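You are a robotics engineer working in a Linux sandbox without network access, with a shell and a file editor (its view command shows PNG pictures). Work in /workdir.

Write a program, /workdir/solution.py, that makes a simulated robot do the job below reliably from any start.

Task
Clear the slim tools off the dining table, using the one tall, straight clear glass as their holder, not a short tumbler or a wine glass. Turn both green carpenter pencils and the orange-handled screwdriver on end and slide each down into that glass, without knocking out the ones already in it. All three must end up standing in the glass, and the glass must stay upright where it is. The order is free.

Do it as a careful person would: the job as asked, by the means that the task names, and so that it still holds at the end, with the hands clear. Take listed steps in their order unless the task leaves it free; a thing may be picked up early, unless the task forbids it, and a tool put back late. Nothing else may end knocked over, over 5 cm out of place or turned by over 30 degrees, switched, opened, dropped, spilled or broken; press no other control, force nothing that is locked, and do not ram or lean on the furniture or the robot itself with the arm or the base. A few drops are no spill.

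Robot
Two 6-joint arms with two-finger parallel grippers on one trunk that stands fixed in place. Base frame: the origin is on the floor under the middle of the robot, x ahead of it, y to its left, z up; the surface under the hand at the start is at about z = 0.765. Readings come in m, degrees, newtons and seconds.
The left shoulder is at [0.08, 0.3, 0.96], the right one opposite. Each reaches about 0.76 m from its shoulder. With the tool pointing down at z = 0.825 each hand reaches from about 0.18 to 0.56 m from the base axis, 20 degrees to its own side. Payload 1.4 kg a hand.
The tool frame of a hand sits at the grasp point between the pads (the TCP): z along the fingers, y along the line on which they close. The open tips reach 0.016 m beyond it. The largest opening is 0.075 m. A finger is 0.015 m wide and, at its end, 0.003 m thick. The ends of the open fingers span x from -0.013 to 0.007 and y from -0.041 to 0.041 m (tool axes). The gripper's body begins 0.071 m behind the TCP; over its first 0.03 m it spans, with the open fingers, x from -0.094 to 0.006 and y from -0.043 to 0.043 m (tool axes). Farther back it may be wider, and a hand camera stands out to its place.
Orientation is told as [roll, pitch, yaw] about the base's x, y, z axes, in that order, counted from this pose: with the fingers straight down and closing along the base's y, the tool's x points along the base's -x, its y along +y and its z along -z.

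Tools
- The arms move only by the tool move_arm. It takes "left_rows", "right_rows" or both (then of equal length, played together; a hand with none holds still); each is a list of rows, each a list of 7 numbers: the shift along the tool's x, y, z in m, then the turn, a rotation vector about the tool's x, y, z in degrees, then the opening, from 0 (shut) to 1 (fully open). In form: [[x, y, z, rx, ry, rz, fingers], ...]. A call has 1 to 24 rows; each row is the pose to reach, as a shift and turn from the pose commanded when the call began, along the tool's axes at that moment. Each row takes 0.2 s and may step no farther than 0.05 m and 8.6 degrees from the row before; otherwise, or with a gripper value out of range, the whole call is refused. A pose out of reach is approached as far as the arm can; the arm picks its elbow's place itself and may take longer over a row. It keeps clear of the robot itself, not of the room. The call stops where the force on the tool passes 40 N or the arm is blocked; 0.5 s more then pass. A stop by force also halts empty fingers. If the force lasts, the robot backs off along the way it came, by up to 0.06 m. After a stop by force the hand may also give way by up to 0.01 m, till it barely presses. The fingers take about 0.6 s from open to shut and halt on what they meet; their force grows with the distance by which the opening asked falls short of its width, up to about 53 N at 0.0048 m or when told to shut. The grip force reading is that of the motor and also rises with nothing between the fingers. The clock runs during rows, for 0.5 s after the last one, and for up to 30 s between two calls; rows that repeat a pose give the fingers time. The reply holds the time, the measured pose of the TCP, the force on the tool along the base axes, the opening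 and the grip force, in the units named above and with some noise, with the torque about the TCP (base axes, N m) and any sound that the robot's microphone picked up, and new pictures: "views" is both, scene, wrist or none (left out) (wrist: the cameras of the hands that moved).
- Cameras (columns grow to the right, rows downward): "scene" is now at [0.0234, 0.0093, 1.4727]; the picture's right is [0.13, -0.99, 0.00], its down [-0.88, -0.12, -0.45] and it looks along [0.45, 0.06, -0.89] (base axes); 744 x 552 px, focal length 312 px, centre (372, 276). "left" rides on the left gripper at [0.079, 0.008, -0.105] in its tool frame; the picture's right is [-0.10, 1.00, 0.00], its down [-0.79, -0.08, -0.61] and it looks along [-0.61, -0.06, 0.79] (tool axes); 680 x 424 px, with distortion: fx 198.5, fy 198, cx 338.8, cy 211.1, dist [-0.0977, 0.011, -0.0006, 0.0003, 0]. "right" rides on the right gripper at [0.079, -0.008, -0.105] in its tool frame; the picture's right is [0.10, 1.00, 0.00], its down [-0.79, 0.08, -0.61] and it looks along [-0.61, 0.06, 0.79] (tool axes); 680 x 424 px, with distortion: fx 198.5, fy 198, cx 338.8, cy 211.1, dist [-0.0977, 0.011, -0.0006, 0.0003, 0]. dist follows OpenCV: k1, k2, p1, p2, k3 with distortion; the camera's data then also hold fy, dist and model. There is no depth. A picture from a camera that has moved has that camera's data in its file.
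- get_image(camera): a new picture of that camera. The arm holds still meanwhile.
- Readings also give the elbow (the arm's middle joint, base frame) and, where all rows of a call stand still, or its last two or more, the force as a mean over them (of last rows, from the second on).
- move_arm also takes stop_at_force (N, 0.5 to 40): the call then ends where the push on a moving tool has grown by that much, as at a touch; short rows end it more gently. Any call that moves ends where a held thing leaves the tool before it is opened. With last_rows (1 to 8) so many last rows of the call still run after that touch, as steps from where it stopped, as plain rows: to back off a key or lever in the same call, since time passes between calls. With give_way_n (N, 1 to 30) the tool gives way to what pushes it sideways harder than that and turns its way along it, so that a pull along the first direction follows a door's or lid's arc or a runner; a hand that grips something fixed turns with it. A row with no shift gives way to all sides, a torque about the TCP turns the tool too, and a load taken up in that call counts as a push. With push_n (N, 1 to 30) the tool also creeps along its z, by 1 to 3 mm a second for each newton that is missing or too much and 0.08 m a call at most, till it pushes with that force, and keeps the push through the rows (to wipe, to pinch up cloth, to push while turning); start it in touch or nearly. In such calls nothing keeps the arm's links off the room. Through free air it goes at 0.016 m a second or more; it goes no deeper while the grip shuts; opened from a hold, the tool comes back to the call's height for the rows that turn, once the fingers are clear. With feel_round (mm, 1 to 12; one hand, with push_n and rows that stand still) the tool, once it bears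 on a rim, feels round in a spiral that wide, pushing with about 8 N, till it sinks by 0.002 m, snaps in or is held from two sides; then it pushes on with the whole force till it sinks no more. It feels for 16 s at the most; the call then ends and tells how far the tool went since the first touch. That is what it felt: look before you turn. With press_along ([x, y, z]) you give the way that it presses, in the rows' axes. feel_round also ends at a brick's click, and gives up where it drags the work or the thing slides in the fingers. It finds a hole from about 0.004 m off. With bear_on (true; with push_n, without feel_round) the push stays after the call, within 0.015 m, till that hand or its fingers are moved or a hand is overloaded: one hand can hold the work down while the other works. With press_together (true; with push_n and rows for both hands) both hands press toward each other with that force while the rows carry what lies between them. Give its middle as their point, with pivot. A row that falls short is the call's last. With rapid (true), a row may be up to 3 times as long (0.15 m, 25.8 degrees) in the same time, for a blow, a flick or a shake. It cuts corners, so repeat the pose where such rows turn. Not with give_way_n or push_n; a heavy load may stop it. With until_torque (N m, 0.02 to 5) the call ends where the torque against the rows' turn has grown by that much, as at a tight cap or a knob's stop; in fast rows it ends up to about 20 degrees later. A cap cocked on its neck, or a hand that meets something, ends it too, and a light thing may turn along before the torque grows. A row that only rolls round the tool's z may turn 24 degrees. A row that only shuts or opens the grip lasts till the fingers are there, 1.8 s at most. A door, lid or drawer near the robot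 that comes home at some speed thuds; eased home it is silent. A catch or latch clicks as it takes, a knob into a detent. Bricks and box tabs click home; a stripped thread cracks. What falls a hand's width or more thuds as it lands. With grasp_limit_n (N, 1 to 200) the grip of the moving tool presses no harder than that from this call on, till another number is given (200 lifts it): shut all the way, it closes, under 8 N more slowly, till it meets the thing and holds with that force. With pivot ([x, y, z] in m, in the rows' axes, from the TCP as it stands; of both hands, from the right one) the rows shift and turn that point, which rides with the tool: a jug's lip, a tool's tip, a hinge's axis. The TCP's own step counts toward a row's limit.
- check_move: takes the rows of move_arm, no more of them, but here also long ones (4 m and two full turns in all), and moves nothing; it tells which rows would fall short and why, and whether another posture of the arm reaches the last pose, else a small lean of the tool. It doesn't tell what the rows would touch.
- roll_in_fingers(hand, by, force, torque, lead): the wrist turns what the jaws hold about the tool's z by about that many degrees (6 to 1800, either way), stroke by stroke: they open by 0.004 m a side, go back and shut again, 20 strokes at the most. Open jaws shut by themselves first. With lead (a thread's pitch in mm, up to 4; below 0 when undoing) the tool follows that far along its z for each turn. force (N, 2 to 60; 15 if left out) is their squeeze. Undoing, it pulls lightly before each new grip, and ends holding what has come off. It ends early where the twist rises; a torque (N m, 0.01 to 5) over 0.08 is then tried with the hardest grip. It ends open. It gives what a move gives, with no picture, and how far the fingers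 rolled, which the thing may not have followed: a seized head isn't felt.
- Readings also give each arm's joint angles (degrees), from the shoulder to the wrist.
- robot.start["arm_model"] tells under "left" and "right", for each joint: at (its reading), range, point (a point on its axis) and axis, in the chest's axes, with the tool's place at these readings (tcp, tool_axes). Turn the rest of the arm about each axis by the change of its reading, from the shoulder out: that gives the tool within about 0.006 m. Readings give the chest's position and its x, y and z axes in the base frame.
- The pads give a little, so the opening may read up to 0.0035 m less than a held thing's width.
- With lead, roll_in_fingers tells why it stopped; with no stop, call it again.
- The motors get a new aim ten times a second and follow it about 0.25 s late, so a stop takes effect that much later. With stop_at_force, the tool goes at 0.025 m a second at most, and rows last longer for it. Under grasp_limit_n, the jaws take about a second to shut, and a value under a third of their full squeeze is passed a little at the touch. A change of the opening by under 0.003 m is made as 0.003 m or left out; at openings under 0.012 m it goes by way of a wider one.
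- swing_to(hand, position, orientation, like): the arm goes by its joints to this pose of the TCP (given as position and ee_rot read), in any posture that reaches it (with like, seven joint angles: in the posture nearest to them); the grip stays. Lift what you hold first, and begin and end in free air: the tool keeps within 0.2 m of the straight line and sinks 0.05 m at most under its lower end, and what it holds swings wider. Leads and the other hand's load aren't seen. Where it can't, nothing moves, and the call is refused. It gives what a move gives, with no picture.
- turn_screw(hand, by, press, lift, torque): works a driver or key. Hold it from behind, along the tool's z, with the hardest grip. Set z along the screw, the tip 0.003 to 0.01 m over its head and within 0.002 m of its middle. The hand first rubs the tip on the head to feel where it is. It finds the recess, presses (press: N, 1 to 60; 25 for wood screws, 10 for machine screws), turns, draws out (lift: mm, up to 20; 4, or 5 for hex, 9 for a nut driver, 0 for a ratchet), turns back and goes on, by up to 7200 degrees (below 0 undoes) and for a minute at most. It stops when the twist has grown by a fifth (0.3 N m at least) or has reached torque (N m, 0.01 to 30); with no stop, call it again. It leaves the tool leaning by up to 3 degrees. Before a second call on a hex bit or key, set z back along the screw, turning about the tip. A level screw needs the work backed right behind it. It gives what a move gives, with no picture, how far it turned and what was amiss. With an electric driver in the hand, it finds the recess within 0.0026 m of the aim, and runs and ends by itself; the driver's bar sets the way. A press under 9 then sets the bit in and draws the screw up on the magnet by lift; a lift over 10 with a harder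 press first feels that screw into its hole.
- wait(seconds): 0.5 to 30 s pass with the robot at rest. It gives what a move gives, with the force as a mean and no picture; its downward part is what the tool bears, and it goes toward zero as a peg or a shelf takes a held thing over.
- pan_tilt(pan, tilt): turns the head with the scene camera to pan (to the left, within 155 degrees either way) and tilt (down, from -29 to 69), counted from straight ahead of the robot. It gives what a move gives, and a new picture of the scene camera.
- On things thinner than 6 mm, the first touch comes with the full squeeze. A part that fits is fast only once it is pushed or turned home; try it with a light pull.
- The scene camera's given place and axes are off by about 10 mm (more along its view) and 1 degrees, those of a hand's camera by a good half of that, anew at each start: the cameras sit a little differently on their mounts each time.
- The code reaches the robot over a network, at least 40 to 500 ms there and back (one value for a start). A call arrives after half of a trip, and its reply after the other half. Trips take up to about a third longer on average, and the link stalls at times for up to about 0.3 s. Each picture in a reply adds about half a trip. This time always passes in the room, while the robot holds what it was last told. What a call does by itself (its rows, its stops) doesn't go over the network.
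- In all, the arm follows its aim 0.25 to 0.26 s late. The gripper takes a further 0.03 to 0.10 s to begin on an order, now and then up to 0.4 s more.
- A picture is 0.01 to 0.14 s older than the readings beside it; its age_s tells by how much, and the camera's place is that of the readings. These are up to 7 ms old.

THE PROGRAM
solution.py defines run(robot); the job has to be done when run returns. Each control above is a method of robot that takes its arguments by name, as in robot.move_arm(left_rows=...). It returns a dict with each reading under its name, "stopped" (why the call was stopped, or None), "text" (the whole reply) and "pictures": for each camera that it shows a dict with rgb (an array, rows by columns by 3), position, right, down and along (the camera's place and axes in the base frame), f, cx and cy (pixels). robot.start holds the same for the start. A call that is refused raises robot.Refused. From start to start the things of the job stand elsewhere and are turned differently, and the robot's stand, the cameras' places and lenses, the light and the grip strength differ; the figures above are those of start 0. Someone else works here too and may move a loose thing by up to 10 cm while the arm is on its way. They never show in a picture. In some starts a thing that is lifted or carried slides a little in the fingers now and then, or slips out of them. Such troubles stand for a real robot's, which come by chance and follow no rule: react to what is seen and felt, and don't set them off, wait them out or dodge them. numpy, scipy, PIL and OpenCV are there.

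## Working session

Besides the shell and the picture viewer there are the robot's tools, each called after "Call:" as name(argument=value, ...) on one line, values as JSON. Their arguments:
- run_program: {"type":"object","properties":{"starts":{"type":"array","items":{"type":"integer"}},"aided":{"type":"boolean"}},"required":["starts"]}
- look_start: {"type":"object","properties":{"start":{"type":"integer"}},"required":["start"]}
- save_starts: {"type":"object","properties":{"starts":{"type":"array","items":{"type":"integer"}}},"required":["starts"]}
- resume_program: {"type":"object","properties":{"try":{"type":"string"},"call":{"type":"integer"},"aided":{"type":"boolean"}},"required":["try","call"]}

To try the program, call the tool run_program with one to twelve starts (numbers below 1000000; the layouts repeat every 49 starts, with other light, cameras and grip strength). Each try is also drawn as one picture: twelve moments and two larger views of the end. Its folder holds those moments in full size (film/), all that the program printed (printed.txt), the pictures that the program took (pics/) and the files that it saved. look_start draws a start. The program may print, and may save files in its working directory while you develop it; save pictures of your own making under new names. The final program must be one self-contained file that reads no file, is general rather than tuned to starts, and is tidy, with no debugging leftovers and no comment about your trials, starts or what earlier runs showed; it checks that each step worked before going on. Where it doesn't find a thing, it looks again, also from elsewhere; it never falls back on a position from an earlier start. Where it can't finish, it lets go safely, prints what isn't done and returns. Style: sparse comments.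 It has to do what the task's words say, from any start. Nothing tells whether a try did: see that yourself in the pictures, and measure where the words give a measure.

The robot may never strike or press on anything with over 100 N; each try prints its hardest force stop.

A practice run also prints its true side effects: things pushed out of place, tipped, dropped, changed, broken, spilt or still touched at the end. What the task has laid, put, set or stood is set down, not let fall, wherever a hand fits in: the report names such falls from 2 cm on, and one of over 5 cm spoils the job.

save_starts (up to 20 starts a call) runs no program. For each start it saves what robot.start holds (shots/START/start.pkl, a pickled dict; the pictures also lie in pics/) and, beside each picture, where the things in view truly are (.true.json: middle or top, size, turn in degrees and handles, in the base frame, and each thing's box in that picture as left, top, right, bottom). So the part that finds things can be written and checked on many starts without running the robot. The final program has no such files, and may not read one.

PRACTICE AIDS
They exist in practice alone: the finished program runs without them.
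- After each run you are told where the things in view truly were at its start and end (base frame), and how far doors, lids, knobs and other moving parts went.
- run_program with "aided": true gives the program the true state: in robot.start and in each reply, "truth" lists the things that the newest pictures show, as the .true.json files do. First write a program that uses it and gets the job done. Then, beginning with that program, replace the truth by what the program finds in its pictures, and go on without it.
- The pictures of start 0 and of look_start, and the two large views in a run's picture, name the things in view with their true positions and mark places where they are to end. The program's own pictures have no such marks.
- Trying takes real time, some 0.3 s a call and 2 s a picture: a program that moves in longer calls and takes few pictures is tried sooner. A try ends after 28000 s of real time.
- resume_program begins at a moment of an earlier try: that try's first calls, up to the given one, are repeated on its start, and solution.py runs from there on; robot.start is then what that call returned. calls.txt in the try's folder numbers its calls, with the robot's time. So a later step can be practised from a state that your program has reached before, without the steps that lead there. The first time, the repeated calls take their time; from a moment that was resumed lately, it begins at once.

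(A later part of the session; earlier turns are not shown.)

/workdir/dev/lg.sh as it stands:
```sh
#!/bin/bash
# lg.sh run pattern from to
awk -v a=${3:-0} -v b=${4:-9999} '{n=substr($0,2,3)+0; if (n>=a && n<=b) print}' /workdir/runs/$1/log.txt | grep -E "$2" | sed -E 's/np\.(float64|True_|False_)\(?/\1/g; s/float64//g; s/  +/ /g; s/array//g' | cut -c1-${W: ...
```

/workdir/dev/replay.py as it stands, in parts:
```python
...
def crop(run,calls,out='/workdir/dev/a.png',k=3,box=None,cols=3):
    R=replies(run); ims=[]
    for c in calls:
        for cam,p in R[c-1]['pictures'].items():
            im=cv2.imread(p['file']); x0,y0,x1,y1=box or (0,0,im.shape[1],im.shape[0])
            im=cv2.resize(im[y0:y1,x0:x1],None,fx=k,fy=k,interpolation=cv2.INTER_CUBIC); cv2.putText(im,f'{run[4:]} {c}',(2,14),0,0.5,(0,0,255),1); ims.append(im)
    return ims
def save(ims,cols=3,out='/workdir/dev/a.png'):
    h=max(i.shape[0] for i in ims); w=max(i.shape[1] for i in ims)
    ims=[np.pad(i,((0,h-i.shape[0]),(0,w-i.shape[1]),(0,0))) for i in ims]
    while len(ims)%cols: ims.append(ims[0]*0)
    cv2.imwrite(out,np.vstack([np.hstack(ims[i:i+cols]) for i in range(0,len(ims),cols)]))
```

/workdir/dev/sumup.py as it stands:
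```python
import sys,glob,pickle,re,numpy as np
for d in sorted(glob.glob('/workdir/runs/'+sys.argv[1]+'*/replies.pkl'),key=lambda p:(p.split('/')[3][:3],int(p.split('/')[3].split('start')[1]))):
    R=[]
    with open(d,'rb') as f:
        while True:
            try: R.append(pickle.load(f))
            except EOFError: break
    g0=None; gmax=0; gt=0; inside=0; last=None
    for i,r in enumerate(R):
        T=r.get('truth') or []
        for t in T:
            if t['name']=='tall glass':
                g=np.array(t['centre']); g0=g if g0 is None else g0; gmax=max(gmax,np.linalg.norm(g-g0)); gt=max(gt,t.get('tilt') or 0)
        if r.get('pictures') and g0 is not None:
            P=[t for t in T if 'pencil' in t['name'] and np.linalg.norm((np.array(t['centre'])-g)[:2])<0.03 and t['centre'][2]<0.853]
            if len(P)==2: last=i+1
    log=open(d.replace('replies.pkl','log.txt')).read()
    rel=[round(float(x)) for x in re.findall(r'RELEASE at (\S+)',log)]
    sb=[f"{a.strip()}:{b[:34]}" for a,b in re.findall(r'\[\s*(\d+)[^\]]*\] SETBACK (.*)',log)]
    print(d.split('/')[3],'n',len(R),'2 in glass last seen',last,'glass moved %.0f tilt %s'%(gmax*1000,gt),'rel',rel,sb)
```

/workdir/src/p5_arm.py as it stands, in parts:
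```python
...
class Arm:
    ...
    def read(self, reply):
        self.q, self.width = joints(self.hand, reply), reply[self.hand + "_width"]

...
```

View /workdir/dev/a.png

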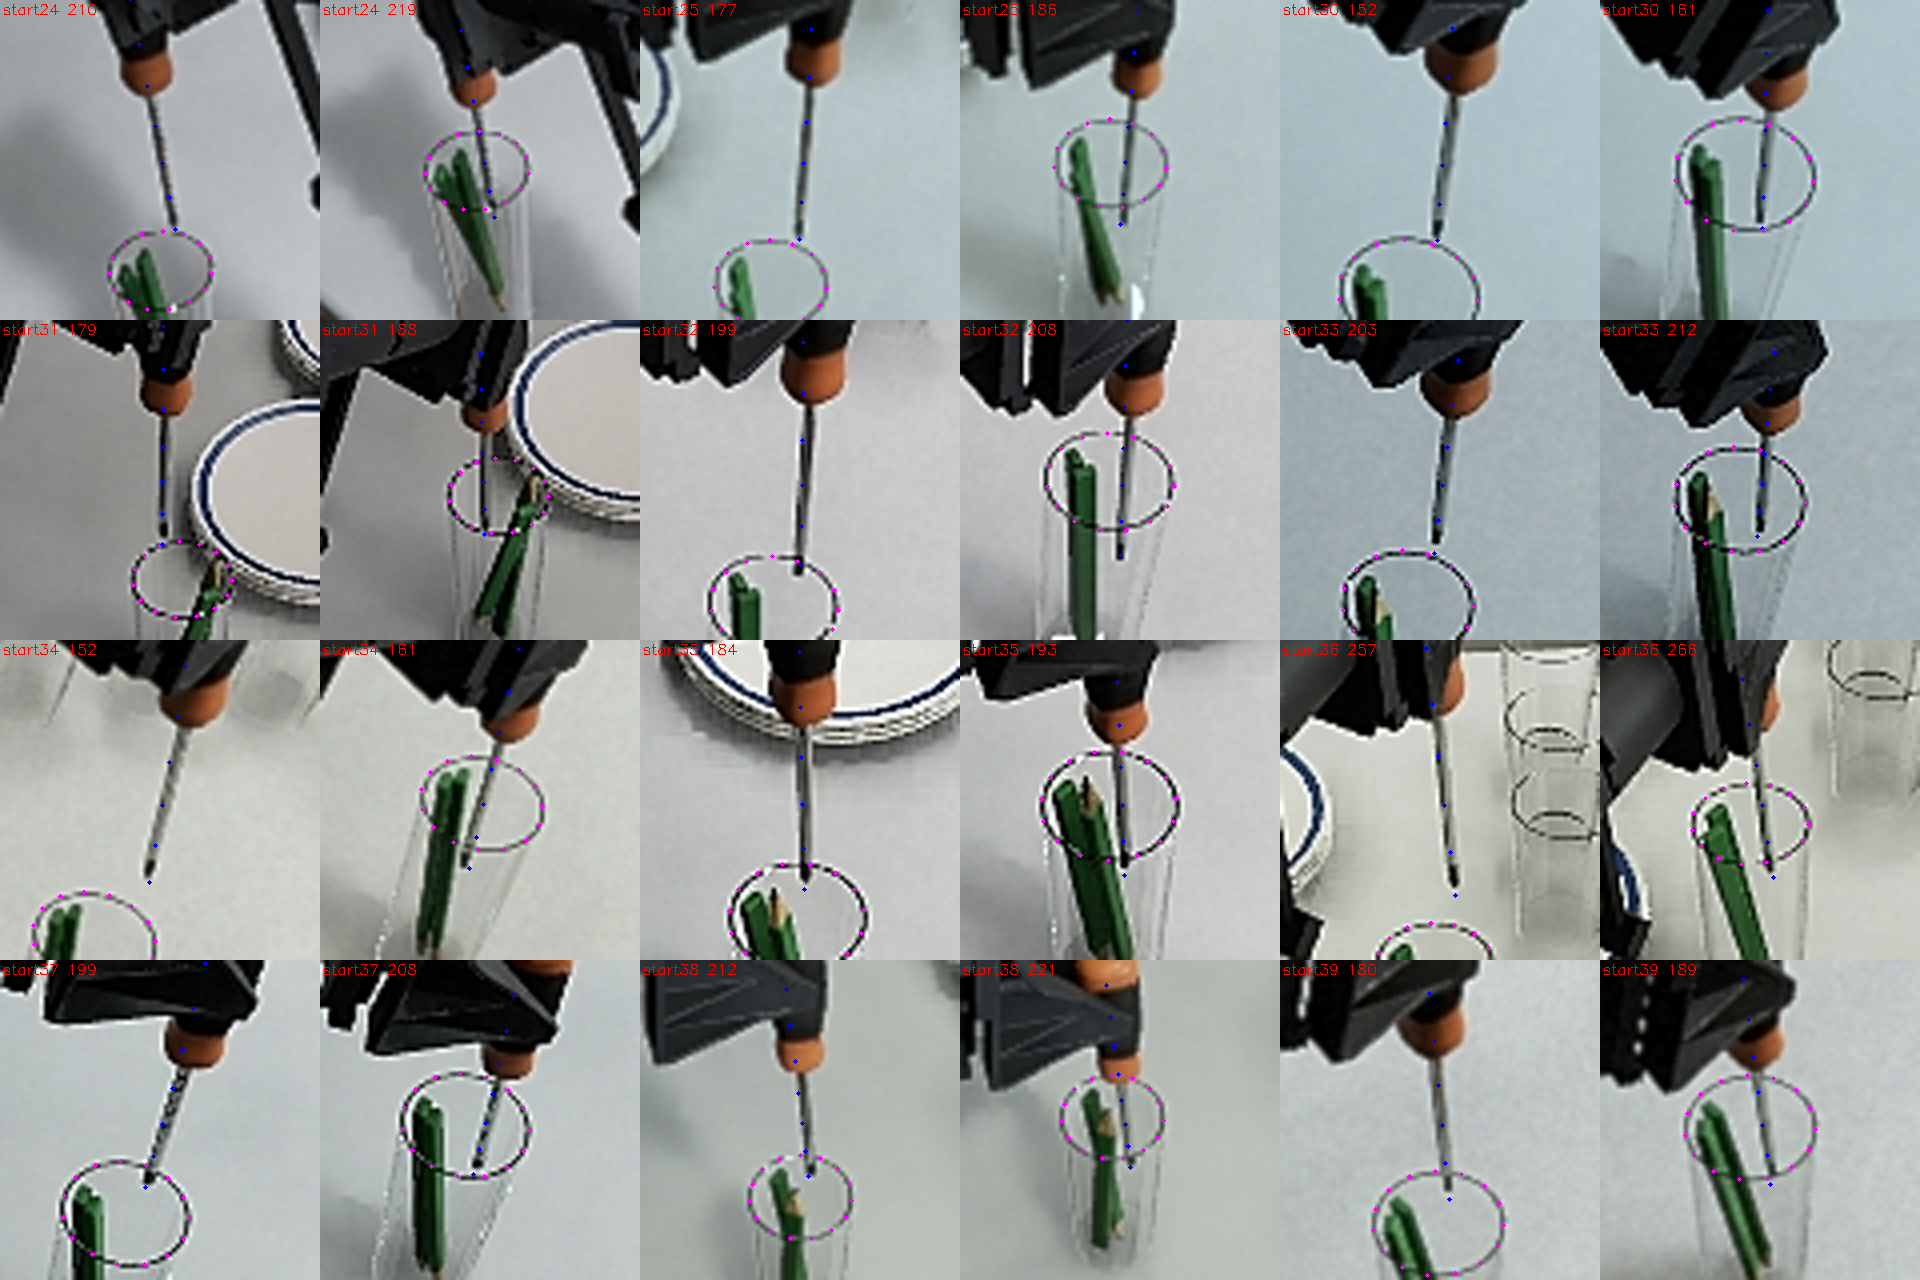

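Call:
run_program(starts=[49,50,51,52,53,54,55,56,57,58,59,60], aided=true)

```text
start 49: the program ran to its end; ended at 447 s after 212 calls; force stops 0; side effects: none; picture: runs/024_start49/film.png
truly, at the start (base frame, m): carpenter pencil middle [0.249, -0.041, 0.768], turned -12.0 degrees; tall glass middle [0.377, 0.213, 0.84], turned 84.0 degrees; carpenter pencil middle [0.286, -0.272, 0.768], turned -42.0 degrees; cross screwdriver middle [0.398, 0.379, 0.78], turned -1.0 degrees; vegetable oil bottle middle [0.55, -0.586, 0.905], turned 101.0 degrees; elderflower bottle middle [0.55, -0.674, 0.918], turned 109.0 degrees; blue-rimmed plate middle [0.735, 0.1, 0.786], turned 89.0 degrees; blue-rimmed plate middle [0.734, 0.1, 0.78], turned 91.0 degrees; blue-rimmed plate middle [0.734, 0.101, 0.773], turned 91.0 degrees
truly, at the end (base frame, m): carpenter pencil middle [0.377, 0.225, 0.847], turned 155.0 degrees; tall glass middle [0.377, 0.213, 0.84], turned 84.0 degrees; carpenter pencil middle [0.386, 0.22, 0.847], turned 100.0 degrees; cross screwdriver middle [0.37, 0.214, 0.876], turned -47.0 degrees
All three stand in the glass.

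start 50: the program ran to its end; ended at 676 s after 279 calls; force stops 0; side effects: none; picture: runs/024_start50/film.png
truly, at the start (base frame, m): carpenter pencil middle [0.094, -0.48, 0.768], turned 147.0 degrees; tall glass middle [0.224, -0.233, 0.84], turned 108.0 degrees; carpenter pencil middle [0.151, -0.575, 0.768], turned -132.0 degrees; cross screwdriver middle [0.409, -0.092, 0.78], turned 58.0 degrees; blue-rimmed plate middle [0.697, -0.414, 0.786], turned 44.0 degrees; blue-rimmed plate middle [0.696, -0.413, 0.78], turned 46.0 degrees; blue-rimmed plate middle [0.697, -0.413, 0.773], turned 46.0 degrees; tumbler middle [0.602, -0.687, 0.813], turned 46.0 degrees
truly, at the end (base frame, m): carpenter pencil middle [0.223, -0.235, 0.846], turned 45.0 degrees; tall glass middle [0.224, -0.233, 0.84], turned 108.0 degrees; carpenter pencil middle [0.221, -0.243, 0.847], turned 79.0 degrees; cross screwdriver middle [0.236, -0.229, 0.879], turned 86.0 degrees
All three stand in the glass.

start 51: the program ran to its end; ended at 689 s after 342 calls; force stops 0; side effects: none; picture: runs/024_start51/film.png
truly, at the start (base frame, m): carpenter pencil middle [0.57, -0.048, 0.768], turned 26.0 degrees; tall glass middle [0.481, 0.089, 0.84], turned 64.0 degrees; carpenter pencil middle [0.783, -0.216, 0.768], turned -165.0 degrees; cross screwdriver middle [0.476, 0.279, 0.78], turned -30.0 degrees; blue-rimmed plate middle [0.661, 0.449, 0.786], turned 134.0 degrees; blue-rimmed plate middle [0.66, 0.449, 0.78], turned 136.0 degrees; blue-rimmed plate middle [0.66, 0.449, 0.773], turned 136.0 degrees
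truly, at the end (base frame, m): carpenter pencil middle [0.488, 0.078, 0.847], turned -172.0 degrees; tall glass middle [0.481, 0.089, 0.84], turned 64.0 degrees; carpenter pencil middle [0.489, 0.095, 0.847], turned 154.0 degrees; cross screwdriver middle [0.469, 0.092, 0.878], turned -51.0 degrees
Setback: the pencil is not in line with the glass
Setback: the left arm was stopped: stopped in row 5 (left hand): the held thing left the tool; the commanded pose is now the measured one
Setback: the left arm was stopped: stopped in row 6 (left hand): the held thing left the tool; the commanded pose is now the measured one
Setback: the left arm was stopped: stopped in row 6 (left hand): the held thing left the tool; the commanded pose is now the measured one
All three stand in the glass.

start 52: the program ran to its end; ended at 356 s after 171 calls; force stops 0; side effects: none; picture: runs/024_start52/film.png
truly, at the start (base frame, m): carpenter pencil middle [0.289, -0.198, 0.768], turned -151.0 degrees; tall glass middle [0.453, -0.026, 0.84], turned -12.0 degrees; carpenter pencil middle [0.333, -0.331, 0.768], turned -31.0 degrees; cross screwdriver middle [0.36, 0.257, 0.78], turned -89.0 degrees; vegetable oil bottle middle [0.6, -0.636, 0.905], turned 101.0 degrees; lid middle [0.6, -0.636, 1.036], turned 101.0 degrees
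truly, at the end (base frame, m): carpenter pencil middle [0.452, -0.017, 0.847], turned -98.0 degrees; tall glass middle [0.453, -0.026, 0.84], turned -12.0 degrees; carpenter pencil middle [0.463, -0.023, 0.847], turned 77.0 degrees; cross screwdriver middle [0.442, -0.024, 0.878], turned -56.0 degrees
All three stand in the glass.

start 53: the program ran to its end; ended at 500 s after 232 calls; force stops 0; side effects: none; picture: runs/024_start53/film.png
truly, at the start (base frame, m): carpenter pencil middle [0.307, 0.074, 0.768], turned 120.0 degrees; tall glass middle [0.513, 0.3, 0.84], turned 0.0 degrees; carpenter pencil middle [0.5, -0.072, 0.768], turned -27.0 degrees; cross screwdriver middle [0.334, 0.313, 0.78], turned -180.0 degrees; vegetable oil bottle middle [0.6, -0.536, 0.905], turned 101.0 degrees; elderflower bottle middle [0.6, -0.624, 0.918], turned 109.0 degrees; blue-rimmed plate middle [0.785, 0.15, 0.786], turned 89.0 degrees; blue-rimmed plate middle [0.784, 0.15, 0.78], turned 91.0 degrees; blue-rimmed plate middle [0.784, 0.151, 0.773], turned 91.0 degrees; bottle tray middle [0.6, -0.67, 0.775], turned 90.0 degrees
truly, at the end (base frame, m): carpenter pencil middle [0.521, 0.293, 0.847], turned 143.0 degrees; tall glass middle [0.513, 0.3, 0.84], turned 0.0 degrees; carpenter pencil middle [0.523, 0.305, 0.847], turned 153.0 degrees; cross screwdriver middle [0.506, 0.296, 0.879], turned 176.0 degrees
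All three stand in the glass.

start 54: the program ran to its end; ended at 510 s after 231 calls; force stops 0; side effects: none; picture: runs/024_start54/film.png
truly, at the start (base frame, m): carpenter pencil middle [0.313, -0.059, 0.768], turned 135.0 degrees; tall glass middle [0.334, 0.164, 0.84], turned -38.0 degrees; carpenter pencil middle [0.422, -0.152, 0.768], turned 4.0 degrees; cross screwdriver middle [0.37, 0.32, 0.78], turned 2.0 degrees; vegetable oil bottle middle [0.6, -0.586, 0.905], turned 101.0 degrees; elderflower bottle middle [0.6, -0.674, 0.918], turned 109.0 degrees; blue-rimmed plate middle [0.785, 0.1, 0.786], turned 89.0 degrees; blue-rimmed plate middle [0.784, 0.1, 0.78], turned 91.0 degrees
truly, at the end (base frame, m): carpenter pencil middle [0.337, 0.173, 0.847], turned -89.0 degrees; tall glass middle [0.334, 0.164, 0.84], turned -37.0 degrees; carpenter pencil middle [0.344, 0.159, 0.846], turned -108.0 degrees; cross screwdriver middle [0.326, 0.167, 0.877], turned -53.0 degrees
Setback: the left arm was stopped: stopped in row 5 (left hand): the held thing left the tool; the commanded pose is now the measured one
All three stand in the glass.

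start 55: the program ran to its end; ended at 636 s after 236 calls; force stops 0; side effects: highball tipped; highball was pushed out of place; picture: runs/024_start55/film.png
truly, at the start (base frame, m): carpenter pencil middle [0.381, -0.154, 0.768], turned 146.0 degrees; tall glass middle [0.479, -0.019, 0.84], turned -56.0 degrees; carpenter pencil middle [0.455, -0.349, 0.768], turned -101.0 degrees; cross screwdriver middle [0.575, 0.194, 0.78], turned -61.0 degrees; vegetable oil bottle middle [0.6, -0.536, 0.905], turned 101.0 degrees; lid middle [0.6, -0.536, 1.036], turned 101.0 degrees; elderflower bottle middle [0.6, -0.624, 0.918], turned 109.0 degrees; lid middle [0.6, -0.624, 1.06], turned 109.0 degrees; blue-rimmed plate middle [0.785, 0.15, 0.786], turned 89.0 degrees; blue-rimmed plate middle [0.784, 0.15, 0.78], turned 91.0 degrees; blue-rimmed plate middle [0.784, 0.151, 0.773], turned 91.0 degrees; bottle tray middle [0.6, -0.67, 0.775], turned 90.0 degrees
truly, at the end (base frame, m): carpenter pencil middle [0.441, -0.042, 0.772], turned -43.0 degrees; tall glass middle [0.457, -0.055, 0.794], turned -132.0 degrees; carpenter pencil middle [0.455, -0.349, 0.768], turned -101.0 degrees; cross screwdriver middle [0.575, 0.194, 0.78], turned -61.0 degrees
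Setback: the pencil is not in line with the glass
Setback: the pencil is not in line with the glass
Setback: the pencil is not in line with the glass
Setback: the tall glass was not found
Setback: the tall glass was not found
Setback: the tall glass was not found
Setback: the tall glass was not found
Setback: the tall glass was not found
Setback: the tall glass was not found
Setback: the tall glass was not found
Setback: the tall glass was not found
Setback: the tall glass was not found
Setback: the tall glass was not found
Setback: the tall glass was not found
Setback: the tall glass was not found
Setback: the tall glass was not found
Setback: the tall glass was not found
Setback: the tall glass was not found
Setback: the tall glass was not found
Setback: the tall glass was not found
Setback: the tall glass was not found
Setback: the tall glass was not found
Setback: the tall glass was not found
Setback: the tall glass was not found
Setback: the tall glass was not found
Setback: the tall glass was not found
Setback: the tall glass was not found
Setback: the tall glass was not found
Setback: the tall glass was not found
Setback: the tall glass was not found
Setback: the tall glass was not found
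Setback: the tall glass was not found
Setback: the tall glass was not found
Setback: the tall glass was not found
Setback: the tall glass was not found
Setback: the tall glass was not found
Setback: the tall glass was not found
Setback: the tall glass was not found
Setback: the tall glass was not found
Setback: the tall glass was not found
Setback: the tall glass was not found
Setback: the tall glass was not found
Setback: the tall glass was not found
Not done: 2 pencil and 1 screwdriver not in the glass

start 56: the program ran to its end; ended at 443 s after 209 calls; force stops 0; side effects: none; picture: runs/024_start56/film.png
truly, at the start (base frame, m): carpenter pencil middle [0.364, -0.239, 0.768], turned 14.0 degrees; tall glass middle [0.399, -0.119, 0.84], turned -108.0 degrees; carpenter pencil middle [0.367, -0.445, 0.768], turned -115.0 degrees; cross screwdriver middle [0.342, 0.153, 0.78], turned -1.0 degrees; vegetable oil bottle middle [0.6, -0.586, 0.905], turned 101.0 degrees; lid middle [0.6, -0.586, 1.036], turned 101.0 degrees; elderflower bottle middle [0.6, -0.674, 0.918], turned 109.0 degrees; blue-rimmed plate middle [0.785, 0.1, 0.786], turned 89.0 degrees; blue-rimmed plate middle [0.784, 0.1, 0.78], turned 91.0 degrees
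truly, at the end (base frame, m): carpenter pencil middle [0.407, -0.111, 0.847], turned 40.0 degrees; tall glass middle [0.399, -0.119, 0.84], turned -108.0 degrees; carpenter pencil middle [0.399, -0.114, 0.847], turned -112.0 degrees; cross screwdriver middle [0.39, -0.118, 0.877], turned -66.0 degrees
All three stand in the glass.

start 57: the program ran to its end; ended at 498 s after 212 calls; force stops 0; side effects: none; picture: runs/024_start57/film.png
truly, at the start (base frame, m): carpenter pencil middle [0.48, -0.168, 0.768], turned 101.0 degrees; tall glass middle [0.425, 0.074, 0.84], turned 116.0 degrees; carpenter pencil middle [0.374, -0.373, 0.768], turned -25.0 degrees; cross screwdriver middle [0.431, 0.229, 0.78], turned 57.0 degrees; vegetable oil bottle middle [0.55, -0.536, 0.905], turned 101.0 degrees; lid middle [0.55, -0.536, 1.036], turned 101.0 degrees; elderflower bottle middle [0.55, -0.624, 0.918], turned 109.0 degrees; blue-rimmed plate middle [0.735, 0.15, 0.786], turned 89.0 degrees; blue-rimmed plate middle [0.734, 0.15, 0.78], turned 91.0 degrees; blue-rimmed plate middle [0.734, 0.151, 0.773], turned 91.0 degrees; lid middle [0.55, -0.624, 1.06], turned 109.0 degrees; bottle tray middle [0.55, -0.67, 0.775], turned 90.0 degrees; condiment bottle middle [0.55, -0.712, 0.885], turned 85.0 degrees; wine glass middle [0.788, -0.517, 0.852], turned 93.0 degrees
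truly, at the end (base frame, m): carpenter pencil middle [0.428, 0.085, 0.847], turned -112.0 degrees; tall glass middle [0.425, 0.074, 0.84], turned 116.0 degrees; carpenter pencil middle [0.419, 0.08, 0.847], turned 106.0 degrees; cross screwdriver middle [0.424, 0.074, 0.877], turned -35.0 degrees
Setback: the right arm was stopped: stopped in row 5 (right hand): the held thing left the tool; the commanded pose is now the measured one
All three stand in the glass.

start 58: the program ran to its end; ended at 930 s after 466 calls; force stops 0; side effects: none; picture: runs/024_start58/film.png
truly, at the start (base frame, m): carpenter pencil middle [0.372, -0.013, 0.768], turned -180.0 degrees; tall glass middle [0.445, 0.056, 0.84], turned 173.0 degrees; carpenter pencil middle [0.295, -0.058, 0.768], turned -12.0 degrees; cross screwdriver middle [0.453, 0.5, 0.78], turned 136.0 degrees; vegetable oil bottle middle [0.6, -0.486, 0.905], turned 101.0 degrees; lid middle [0.6, -0.486, 1.036], turned 101.0 degrees; elderflower bottle middle [0.6, -0.574, 0.918], turned 109.0 degrees; lid middle [0.6, -0.574, 1.06], turned 109.0 degrees; bottle tray middle [0.6, -0.62, 0.775], turned 90.0 degrees; condiment bottle middle [0.6, -0.662, 0.885], turned 85.0 degrees; blue-rimmed plate middle [0.785, 0.2, 0.786], turned 89.0 degrees; blue-rimmed plate middle [0.784, 0.2, 0.78], turned 91.0 degrees; blue-rimmed plate middle [0.784, 0.201, 0.773], turned 91.0 degrees; lid middle [0.6, -0.662, 0.996], turned 85.0 degrees
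truly, at the end (base frame, m): carpenter pencil middle [0.447, 0.062, 0.847], turned -111.0 degrees; tall glass middle [0.444, 0.051, 0.84], turned -179.0 degrees; carpenter pencil middle [0.458, 0.051, 0.847], turned 84.0 degrees; cross screwdriver middle [0.437, 0.056, 0.878], turned -34.0 degrees
Setback: the pencil is no longer where it was
Setback: the screwdriver did not slide down
Setback: the screwdriver did not slide down
Setback: the screwdriver did not slide down
Setback: the screwdriver did not slide down
Setback: the screwdriver did not slide down
Setback: the screwdriver did not slide down
All three stand in the glass.

start 59: the program ran to its end; ended at 458 s after 222 calls; force stops 0; side effects: none; picture: runs/024_start59/film.png
truly, at the start (base frame, m): carpenter pencil middle [0.344, -0.164, 0.768], turned -91.0 degrees; tall glass middle [0.406, 0.11, 0.84], turned -2.0 degrees; carpenter pencil middle [0.39, -0.281, 0.768], turned -94.0 degrees; cross screwdriver middle [0.44, 0.297, 0.78], turned 100.0 degrees; vegetable oil bottle middle [0.6, -0.536, 0.905], turned 101.0 degrees; lid middle [0.6, -0.536, 1.036], turned 101.0 degrees; elderflower bottle middle [0.6, -0.624, 0.918], turned 109.0 degrees; bottle tray middle [0.6, -0.67, 0.775], turned 90.0 degrees; blue-rimmed plate middle [0.785, 0.15, 0.786], turned 89.0 degrees; blue-rimmed plate middle [0.784, 0.15, 0.78], turned 91.0 degrees; blue-rimmed plate middle [0.784, 0.151, 0.773], turned 91.0 degrees
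truly, at the end (base frame, m): tall glass middle [0.406, 0.11, 0.84], turned -2.0 degrees; cross screwdriver middle [0.397, 0.102, 0.877], turned -49.0 degrees
Setback: the pencil is no longer where it was
Setback: the left arm was stopped: stopped in row 10 (left hand): the held thing left the tool; the commanded pose is now the measured one
All three stand in the glass.

start 60: the program ran to its end; ended at 369 s after 182 calls; force stops 0; side effects: none; picture: runs/024_start60/film.png
truly, at the start (base frame, m): carpenter pencil middle [0.426, -0.043, 0.768], turned -18.0 degrees; tall glass middle [0.497, 0.224, 0.84], turned 164.0 degrees; carpenter pencil middle [0.52, -0.166, 0.768], turned 85.0 degrees; cross screwdriver middle [0.429, 0.314, 0.78], turned -179.0 degrees; vegetable oil bottle middle [0.6, -0.586, 0.905], turned 101.0 degrees; elderflower bottle middle [0.6, -0.674, 0.918], turned 109.0 degrees; blue-rimmed plate middle [0.785, 0.1, 0.786], turned 89.0 degrees; blue-rimmed plate middle [0.784, 0.1, 0.78], turned 91.0 degrees; blue-rimmed plate middle [0.784, 0.101, 0.773], turned 91.0 degrees
truly, at the end (base frame, m): carpenter pencil middle [0.493, 0.222, 0.846], turned 42.0 degrees; tall glass middle [0.497, 0.224, 0.84], turned 164.0 degrees; carpenter pencil middle [0.502, 0.21, 0.847], turned 36.0 degrees; cross screwdriver middle [0.504, 0.23, 0.878], turned 109.0 degrees
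All three stand in the glass.
```

```bash
cd /workdir && python3 dev/sumup.py 024
```

```text
024_start49 n 213 2 in glass last seen 213 glass moved 1 tilt 1 rel [14, 23, -1] []
024_start50 n 280 2 in glass last seen 280 glass moved 0 tilt 0 rel [2, 2, -1] []
024_start51 n 343 2 in glass last seen 343 glass moved 0 tilt 0 rel [3, 14, -1] ['80:the pencil is not in line with the', '162:the left arm was stopped: stopped ', '184:the left arm was stopped: stopped ', '206:the left arm was stopped: stopped ']
024_start52 n 172 2 in glass last seen 172 glass moved 1 tilt 1 rel [12, 31, 1] []
024_start53 n 233 2 in glass last seen 233 glass moved 0 tilt 0 rel [11, 7, 3] []
024_start54 n 232 2 in glass last seen 232 glass moved 3 tilt 3 rel [6, 13, 2] ['174:the left arm was stopped: stopped ']
024_start55 n 237 2 in glass last seen None glass moved 62 tilt 89 rel [] ['54:the pencil is not in line with the', '76:the pencil is not in line with the', '98:the pencil is not in line with the', '114:the tall glass was not found', '117:the tall glass was not found', '120:the tall glass was not found', '123:the tall glass was not found', '126:the tall glass was not found', '129:the tall glass was not found', '132:the tall glass was not found', '135:the tall glass was not found', '138:the tall glass was not found', '141:the tall glass was not found', '144:the tall glass was not found', '147:the tall glass was not found', '150:the tall glass was not found', '153:the tall glass was not found', '156:the tall glass was not found', '159:the tall glass was not found', '162:the tall glass was not found', '165:the tall glass was not found', '168:the tall glass was not found', '171:the tall glass was not found', '174:the tall glass was not found', '177:the tall glass was not found', '180:the tall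 glass was not found', '183:the tall glass was not found', '186:the tall glass was not found', '189:the tall glass was not found', '192:the tall glass was not found', '195:the tall glass was not found', '198:the tall glass was not found', '201:the tall glass was not found', '204:the tall glass was not found', '207:the tall glass was not found', '214:the tall glass was not found', '219:the tall glass was not found', '222:the tall glass was not found', '225:the tall glass was not found', '228:the tall glass was not found', '231:the tall glass was not found', '234:the tall glass was not found', '237:the tall glass was not found']
024_start56 n 210 2 in glass last seen 210 glass moved 0 tilt 0 rel [25, 7, 1] []
024_start57 n 213 2 in glass last seen 213 glass moved 0 tilt 0 rel [4, 19, 0] ['93:the right arm was stopped: stopped']
024_start58 n 467 2 in glass last seen 467 glass moved 7 tilt 2 rel [9, 28, 33, 34, 34, 33, 33, 35, 0] ['30:the pencil is no longer where it w', '224:the screwdriver did not slide down', '253:the screwdriver did not slide down', '282:the screwdriver did not slide down', '342:the screwdriver did not slide down', '371:the screwdriver did not slide down', '400:the screwdriver did not slide down']
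024_start59 n 223 2 in glass last seen 223 glass moved 2 tilt 1 rel [5, 4, -3] ['30:the pencil is no longer where it w', '167:the left arm was stopped: stopped ']
024_start60 n 183 2 in glass last seen 183 glass moved 0 tilt 0 rel [16, 18, 2] []
```

```bash
cd /workdir && W=200 dev/lg.sh 024_start55 "PLAN|SETBACK|look|RELEASE|PLACED|hold|down|entry|held|fit|heading|rim" 22 80 | cut -c1-175
```

```text
[ 24 66.5] look right {'pencil 1'} | pencil 1: [-4. -5.] -1d | pencil 2: [77. 53.] -13d | screwdriver 3: [-2. -6.] -2d | glass [-1. -4.]
[ 25 66.5] rim scene 0.8957 [-0. 0. 0.] 0.0
[ 25 66.5] PLACED pencil 2 [ 0.3085 -0.2155 0.7685]
[ 25 66.5] look scene {'pencil 1', 'pencil 2', 'glass', 'screwdriver 3'} | pencil 1: [-4. -5.] -1d | pencil 2: [-3. -2.] -1d | screwdriver 3: [-2. -6.] -2d | glass [-1. -4.]
[ 25 66.5] PLAN pencil 2 Plan(cost=0.909323944205125), hand='right', grip=Grip(at=0.017, side=1, tilt=20, lean=0, skew=0, cost=0.4), target=None)
[ 28 72.3] look right {'pencil 1', 'pencil 2', 'screwdriver 3'} | pencil 1: [-4. -5.] -1d | pencil 2: [-3. -2.] -1d | screwdriver 3: [-2. -6.] -2d | glass [-1. -4.]
[ 31 76.5] look right {'pencil 2'} | pencil 1: [-4. -5.] -1d | pencil 2: [-4. -3.] -1d | screwdriver 3: [-2. -7.] -2d | glass [-1. -4.]
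[ 35 81.3] hold [14. 5.6 0. 19.9 0. ] mid err [-3. -4. -1.] true tilt 0 yaw 159.0 mine tilt 0 yaw 158 [0.479, -0.019, 0.84] 0
[ 36 82.9] heading 67.5 0.4903
[ 41 92.6] rim scene 0.8887 [-0. 0. 0.] 0.0
[ 41 92.6] held scene [False True] [[0.0, -0.0, -27.0], [0.0, 2.0, -2.0]]
[ 41 92.6] held right [False False] [[-1.0, 0.0, -15.0], [-0.0, 0.0, -1.0]]
[ 41 92.6] fit line [0.0)]
[ 41 92.6] fit line [0.2)]
[ 41 92.6] fit marks 0.0
[ 41 92.6] fit marks 0.0
[ 41 92.6] hold [12.7 5.4 0.4 20.8 0. ] mid err [-4. -5. -1.] true tilt 90 yaw 86.0 mine tilt 89 yaw 59 [0.479, -0.019, 0.84] 0
[ 41 92.6] look both (True, True) | pencil 1: [-4. -5.] -1d | screwdriver 3: [-2. -7.] -2d | glass [-1. -4.]
[ 41 92.6] heading 67.5 0.1303
[ 41 92.6] entry [ 1. -5.] [4. 9.] 1.0317
[ 45 98.3] rim scene 0.8811 [-0. 0. 0.] 0.0
[ 45 98.3] held scene [False True] [[-0.0, -3.0, -24.0], [0.0, -1.0, 1.0]]
[ 45 98.3] held right [False False] [[-1.0, -1.0, -11.0], [-0.0, 0.0, -1.0]]
[ 45 98.3] fit line [0.1)]
[ 45 98.3] fit line [0.5)]
[ 45 98.3] fit marks 0.1
[ 45 98.3] fit marks 0.0
[ 45 98.3] hold [13. 5.3 0.6 20.5 0. ] mid err [-4. -6. -0.] true tilt 84 yaw -105.0 mine tilt 84 yaw -103 [0.479, -0.019, 0.84] 0
[ 45 98.3] look both (True, True) | pencil 1: [-4. -5.] -1d | screwdriver 3: [-2. -7.] -2d | glass [-1. -5.]
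[ 47 101.2] down 0.917 1.3291
[ 47 101.2] hold [13. 5.3 0.6 20.5 0. ] mid err [-3. -8. -0.] true tilt 84 yaw -100.0 mine tilt 84 yaw -98 [0.479, -0.019, 0.84] 0
[ 48 102.4] down 0.905 -2.6905
[ 48 102.4] hold [13. 5.3 0.6 20.5 0. ] mid err [-2. -9. -0.] true tilt 84 yaw -107.0 mine tilt 84 yaw -106 [0.479, -0.019, 0.84] 0
[ 49 103.5] down 0.893 3.8648
[ 49 103.5] hold [13. 5.3 0.6 20.5 0. ] mid err [-2. -9. -0.] true tilt 84 yaw -97.0 mine tilt 84 yaw -96 [0.479, -0.019, 0.84] 0
[ 50 104.6] down 0.881 -0.5315
[ 50 104.6] hold [13. 5.3 0.6 20.5 0. ] mid err [-3. -8. -1.] true tilt 84 yaw -108.0 mine tilt 84 yaw -106 [0.479, -0.019, 0.84] 0
[ 51 105.6] down 0.869 0.3163
[ 51 105.6] hold [13. 5.3 0.6 20.5 0. ] mid err [-2. -8. -0.] true tilt 84 yaw -102.0 mine tilt 84 yaw -101 [0.479, -0.019, 0.84] 0
[ 54 108.2] rim scene 0.7639 [-0. 0. 0.] 0.0
[ 54 108.2] rim right 0.8095 [78.7 -6.2 0. ] 607.4457
[ 54 108.2] rim right 0.4692 [-0. 1.3 0. ] inf
[ 54 108.2] held scene [False True] [[-1.0, -1.0, -26.0], [-0.0, 2.0, 2.0]]
[ 54 108.2] held right [False False] [[0.0, -1.0, -11.0], [1.0, -0.0, -0.0]]
[ 54 108.2] fit line [1.1)]
[ 54 108.2] fit line [0.7)]
[ 54 108.2] fit marks 0.0
[ 54 108.2] fit marks 0.0
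[ 54 108.2] hold [13.2 5.8 0.5 21.3 -0. ] mid err [-2. -6. -1.] true tilt 84 yaw -103.0 mine tilt 85 yaw -99 [0.479, -0.019, 0.84] 0
[ 54 108.2] look both (True, True) | pencil 1: [-4. -5.] -1d | screwdriver 3: [-2. -7.] -2d | glass [ 78. -10.]
[ 54 108.2] SETBACK the pencil is not in line with the glass
[ 55 110.0] heading 52.5 0.2502
[ 59 115.4] rim scene 0.8806 [-78.8 6.3 0. ] 318.2925
[ 59 115.4] held scene [False True] [[0.0, 1.0, -25.0], [0.0, 1.0, -1.0]]
[ 59 115.4] held right [False False] [[0.0, -0.0, -15.0], [0.0, -0.0, -2.0]]
[ 59 115.4] fit line [0.2)]
[ 59 115.4] fit line [0.2)]
[ 59 115.4] fit marks 0.0
[ 59 115.4] fit marks 0.0
[ 59 115.4] hold [12.1 6.4 0.3 21.2 0. ] mid err [-2. -6. -2.] true tilt 89 yaw -151.0 mine tilt 90 yaw -163 [0.479, -0.019, 0.84] 0
[ 59 115.4] look both (True, True) | pencil 1: [-4. -5.] -1d | screwdriver 3: [-2. -7.] -2d | glass [-1. -4.]
[ 59 115.4] heading 60.0 0.1373
[ 63 121.1] rim scene 0.878 [-0. -1.2 0. ] 0.2618
[ 63 121.1] held scene [False True] [[-0.0, -1.0, -26.0], [-0.0, -2.0, -2.0]]
[ 63 121.1] held right [False False] [[-0.0, 0.0, -14.0], [-0.0, 0.0, -2.0]]
[ 63 121.1] fit line [0.2)]
[ 63 121.1] fit line [0.3)]
[ 63 121.1] fit marks 0.0
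[ 63 121.1] fit marks 0.0
[ 63 121.1] hold [11.5 5.6 0.5 20.7 0.2] mid err [-4. -5. -2.] true tilt 89 yaw -150.0 mine tilt 89 yaw -140 [0.479, -0.019, 0.84] 0
[ 63 121.1] look both (True, True) | pencil 1: [-4. -5.] -1d | screwdriver 3: [-2. -7.] -2d | glass [-1. -5.]
[ 63 121.1] heading 60.0 0.0788
[ 63 121.1] entry [-15. -9.] [-4. 3.] 1.3245
[ 67 127.0] rim scene 0.9182 [-0. 0. 0.] 0.0
[ 67 127.0] held scene [False True] [[-2.0, -3.0, -22.0], [0.0, -1.0, 2.0]]
[ 67 127.0] held right [False False] [[-1.0, -1.0, -12.0], [-0.0, 0.0, 0.0]]
[ 67 127.0] fit line [0.3)]
[ 67 127.0] fit line [0.1)]
[ 67 127.0] fit marks 0.2
[ 67 127.0] fit marks 0.0
[ 67 127.0] hold [12.1 5.5 0.6 20.6 0.2] mid err [-4. -6. -1.] true tilt 84 yaw -133.0 mine tilt 84 yaw -133 [0.479, -0.019, 0.84] 0
[ 67 127.0] look both (True, True) | pencil 1: [-4. -5.] -1d | screwdriver 3: [-2. -7.] -2d | glass [-1. -5.]
[ 69 129.9] down 0.917 2.3011
[ 69 129.9] hold [12.1 5.5 0.6 20.6 0.2] mid err [-4. -6. -1.] true tilt 84 yaw -136.0 mine tilt 84 yaw -135 [0.479, -0.019, 0.84] 0
[ 70 131.1] down 0.905 1.1417
[ 70 131.1] hold [12.1 5.5 0.6 20.6 0.2] mid err [-2. -8. -1.] true tilt 84 yaw -132.0 mine tilt 84 yaw -131 [0.479, -0.019, 0.84] 0
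[ 71 132.4] down 0.893 3.3315
[ 71 132.4] hold [12.1 5.5 0.6 20.6 0.2] mid err [-3. -8. -2.] true tilt 84 yaw -133.0 mine tilt 84 yaw -133 [0.479, -0.019, 0.84] 0
[ 72 133.6] down 0.881 -1.5206
[ 72 133.6] hold [12.1 5.5 0.6 20.6 0.2] mid err [-3. -7. -1.] true tilt 84 yaw -135.0 mine tilt 84 yaw -135 [0.479, -0.019, 0.84] 0
[ 73 134.6] down 0.869 -2.6844
[ 73 134.6] hold [12.1 5.5 0.6 20.6 0.2] mid err [-2. -8. -1.] true tilt 84 yaw -135.0 mine tilt 84 yaw -135 [0.479, -0.019, 0.84] 0
[ 76 137.2] rim scene 0.7905 [-0. 0. 0.] 0.0
[ 76 137.2] rim right 0.844 [62.5 -8.7 0. ] 230.1533
[ 76 137.2] rim right 0.5853 [-0. 1.3 0. ] inf
[ 76 137.2] held scene [False True] [[-2.0, -0.0, -25.0], [-0.0, 2.0, -1.0]]
[ 76 137.2] held right [False False] [[-1.0, -1.0, -13.0], [-0.0, -0.0, -2.0]]
[ 76 137.2] fit line [0.8)]
[ 76 137.2] fit line [0.0)]
[ 76 137.2] fit marks 0.2
[ 76 137.2] fit marks 0.0
[ 76 137.2] hold [11.4 5.7 0.7 21.5 0.2] mid err [-2. -6. -2.] true tilt 84 yaw -135.0 mine tilt 85 yaw -137 [0.479, -0.019, 0.84] 0
[ 76 137.2] look both (True, True) | pencil 1: [-4. -5.] -1d | screwdriver 3: [-2. -7.] -2d | glass [ 62. -13.]
[ 76 137.2] SETBACK the pencil is not in line with the glass
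[ 77 139.0] heading 52.5 0.1821
```

```bash
cd /workdir && W=200 dev/lg.sh 024_start58 "RELEASE|entry|standing|heading|SETBACK" 60 467 | cut -c1-100 | awk '{printf "%s | ", $0} /SETBACK|RELEASE at [0-9]\./{print ""}' | sed -E 's/\[ *([0-9]+) [0-9.]+\]/\1/g; s/SETBACK.*//' ; echo; W=200 dev/lg.sh 024_start58 "down|hold" 212 224 | cut -c1-150; python3 - <<'E'
import sys; sys.path.insert(0,'/workdir/dev')
from replay import *
import re
log=open('/workdir/runs/024_start58/log.txt').read()
st=sorted(set(int(x) for x in re.findall(r'\[\s*(\d+)[^\]]*\]\s+standing',log))); print(st)
ims=crop('024_start55',[54],k=1)+crop('024_start58',st[:3],k=3,box=(230,130,450,280))
save(ims,2)
E
```

```text
91 heading 60.0 0.5883 | 96 heading 60.0 0.2081 | 96 entry [-4. -3.] [5. 9.] 0.9272 | 116 RELEASE at 8.6018 | 
123 standing 18.1031 [-3. -3.] [ 9. 21.] | 143 heading 75.0 1.5452 | 148 heading 75.0 1.2626 | 148 entry [ 4. -16.] [0. 0.] 3.3466 | 167 RELEASE at 28.2247 | 174 standing 21.5419 [ 6. -18.] [12. 21.] | 174 standing 7.3543 [-3. -3.] [-0. 9.] | 195 heading -75.0 0.5409 | 200 heading -67.5 0.1168 | 200 entry [-10. -13.] [ -2. -17.] 5.6735 | 221 RELEASE at 33.4951 | 224 
225 heading -67.5 0.12 | 229 heading -67.5 0.0557 | 229 entry [-10. -13.] [-10. -13.] 5.7283 | 250 RELEASE at 33.6582 | 253 
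254 heading -60.0 0.102 | 258 heading -60.0 0.0443 | 258 entry [ -8. -15.] [ 9. -15.] 6.963 | 279 RELEASE at 34.2264 | 282 
313 heading -52.5 0.2983 | 318 heading -52.5 0.0441 | 318 entry [-13. -10.] [ -7. -16.] 5.862 | 339 RELEASE at 33.1178 | 342 
343 heading -60.0 0.0938 | 347 heading -60.0 0.0154 | 347 entry [-15. -9.] [-15. -9.] 6.5439 | 368 RELEASE at 33.2749 | 371 
372 heading -60.0 0.0615 | 376 heading -60.0 0.0209 | 376 entry [ -8. -15.] [ 9. -15.] 6.963 | 397 RELEASE at 34.5612 | 400 
431 heading -60.0 0.3298 | 436 heading -60.0 0.0659 | 436 entry [ -8. -15.] [ -8. -15.] 5.8044 | 459 RELEASE at 0.4726 | 

[213 473.7] hold [ 49.6 -10.6 2.4 9.8 0. ] mid err [ 2. -1. -1.] true tilt 82 yaw 116.0 mine tilt 86 yaw 159 [0.445, 0.056, 0.84] 0
[214 476.7] down 0.857 1.7094
[214 476.7] hold [ 49.6 -10.6 2.4 9.8 0. ] mid err [ 1. -2. -1.] true tilt 83 yaw 111.0 mine tilt 86 yaw 156 [0.445, 0.056, 0.84] 0
[215 478.1] down 0.845 -0.5285
[215 478.1] hold [ 49.6 -10.6 2.4 9.8 0. ] mid err [ 2. -0. -2.] true tilt 83 yaw 112.0 mine tilt 87 yaw 163 [0.445, 0.056, 0.84] 0
[216 479.3] down 0.833 -1.6907
[216 479.3] hold [ 49.6 -10.6 2.4 9.8 0. ] mid err [ 0. -2. -2.] true tilt 83 yaw 112.0 mine tilt 86 yaw 156 [0.445, 0.056, 0.84] 0
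[217 480.8] down 0.821 1.2345
[217 480.8] hold [ 49.6 -10.6 2.4 9.8 0. ] mid err [ 2. -1. -3.] true tilt 83 yaw 112.0 mine tilt 86 yaw 157 [0.445, 0.056, 0.84] 0
[218 482.2] down 0.809 1.9286
[218 482.2] hold [ 49.6 -10.6 2.4 9.8 0. ] mid err [ 1. -1. -2.] true tilt 83 yaw 106.0 mine tilt 87 yaw 156 [0.445, 0.056, 0.84] 0
[219 483.5] down 0.797 13.5857
[220 484.9] down again 0.797 12.5478
[220 484.9] hold [ 49.6 -10.6 2.4 9.8 0. ] mid err [ 2. -1. -4.] true tilt 85 yaw 84.0 mine tilt 90 yaw 161 [0.445, 0.056, 0.84] 0
[224 493.8] SETBACK the screwdriver did not slide down
[123, 174]
```

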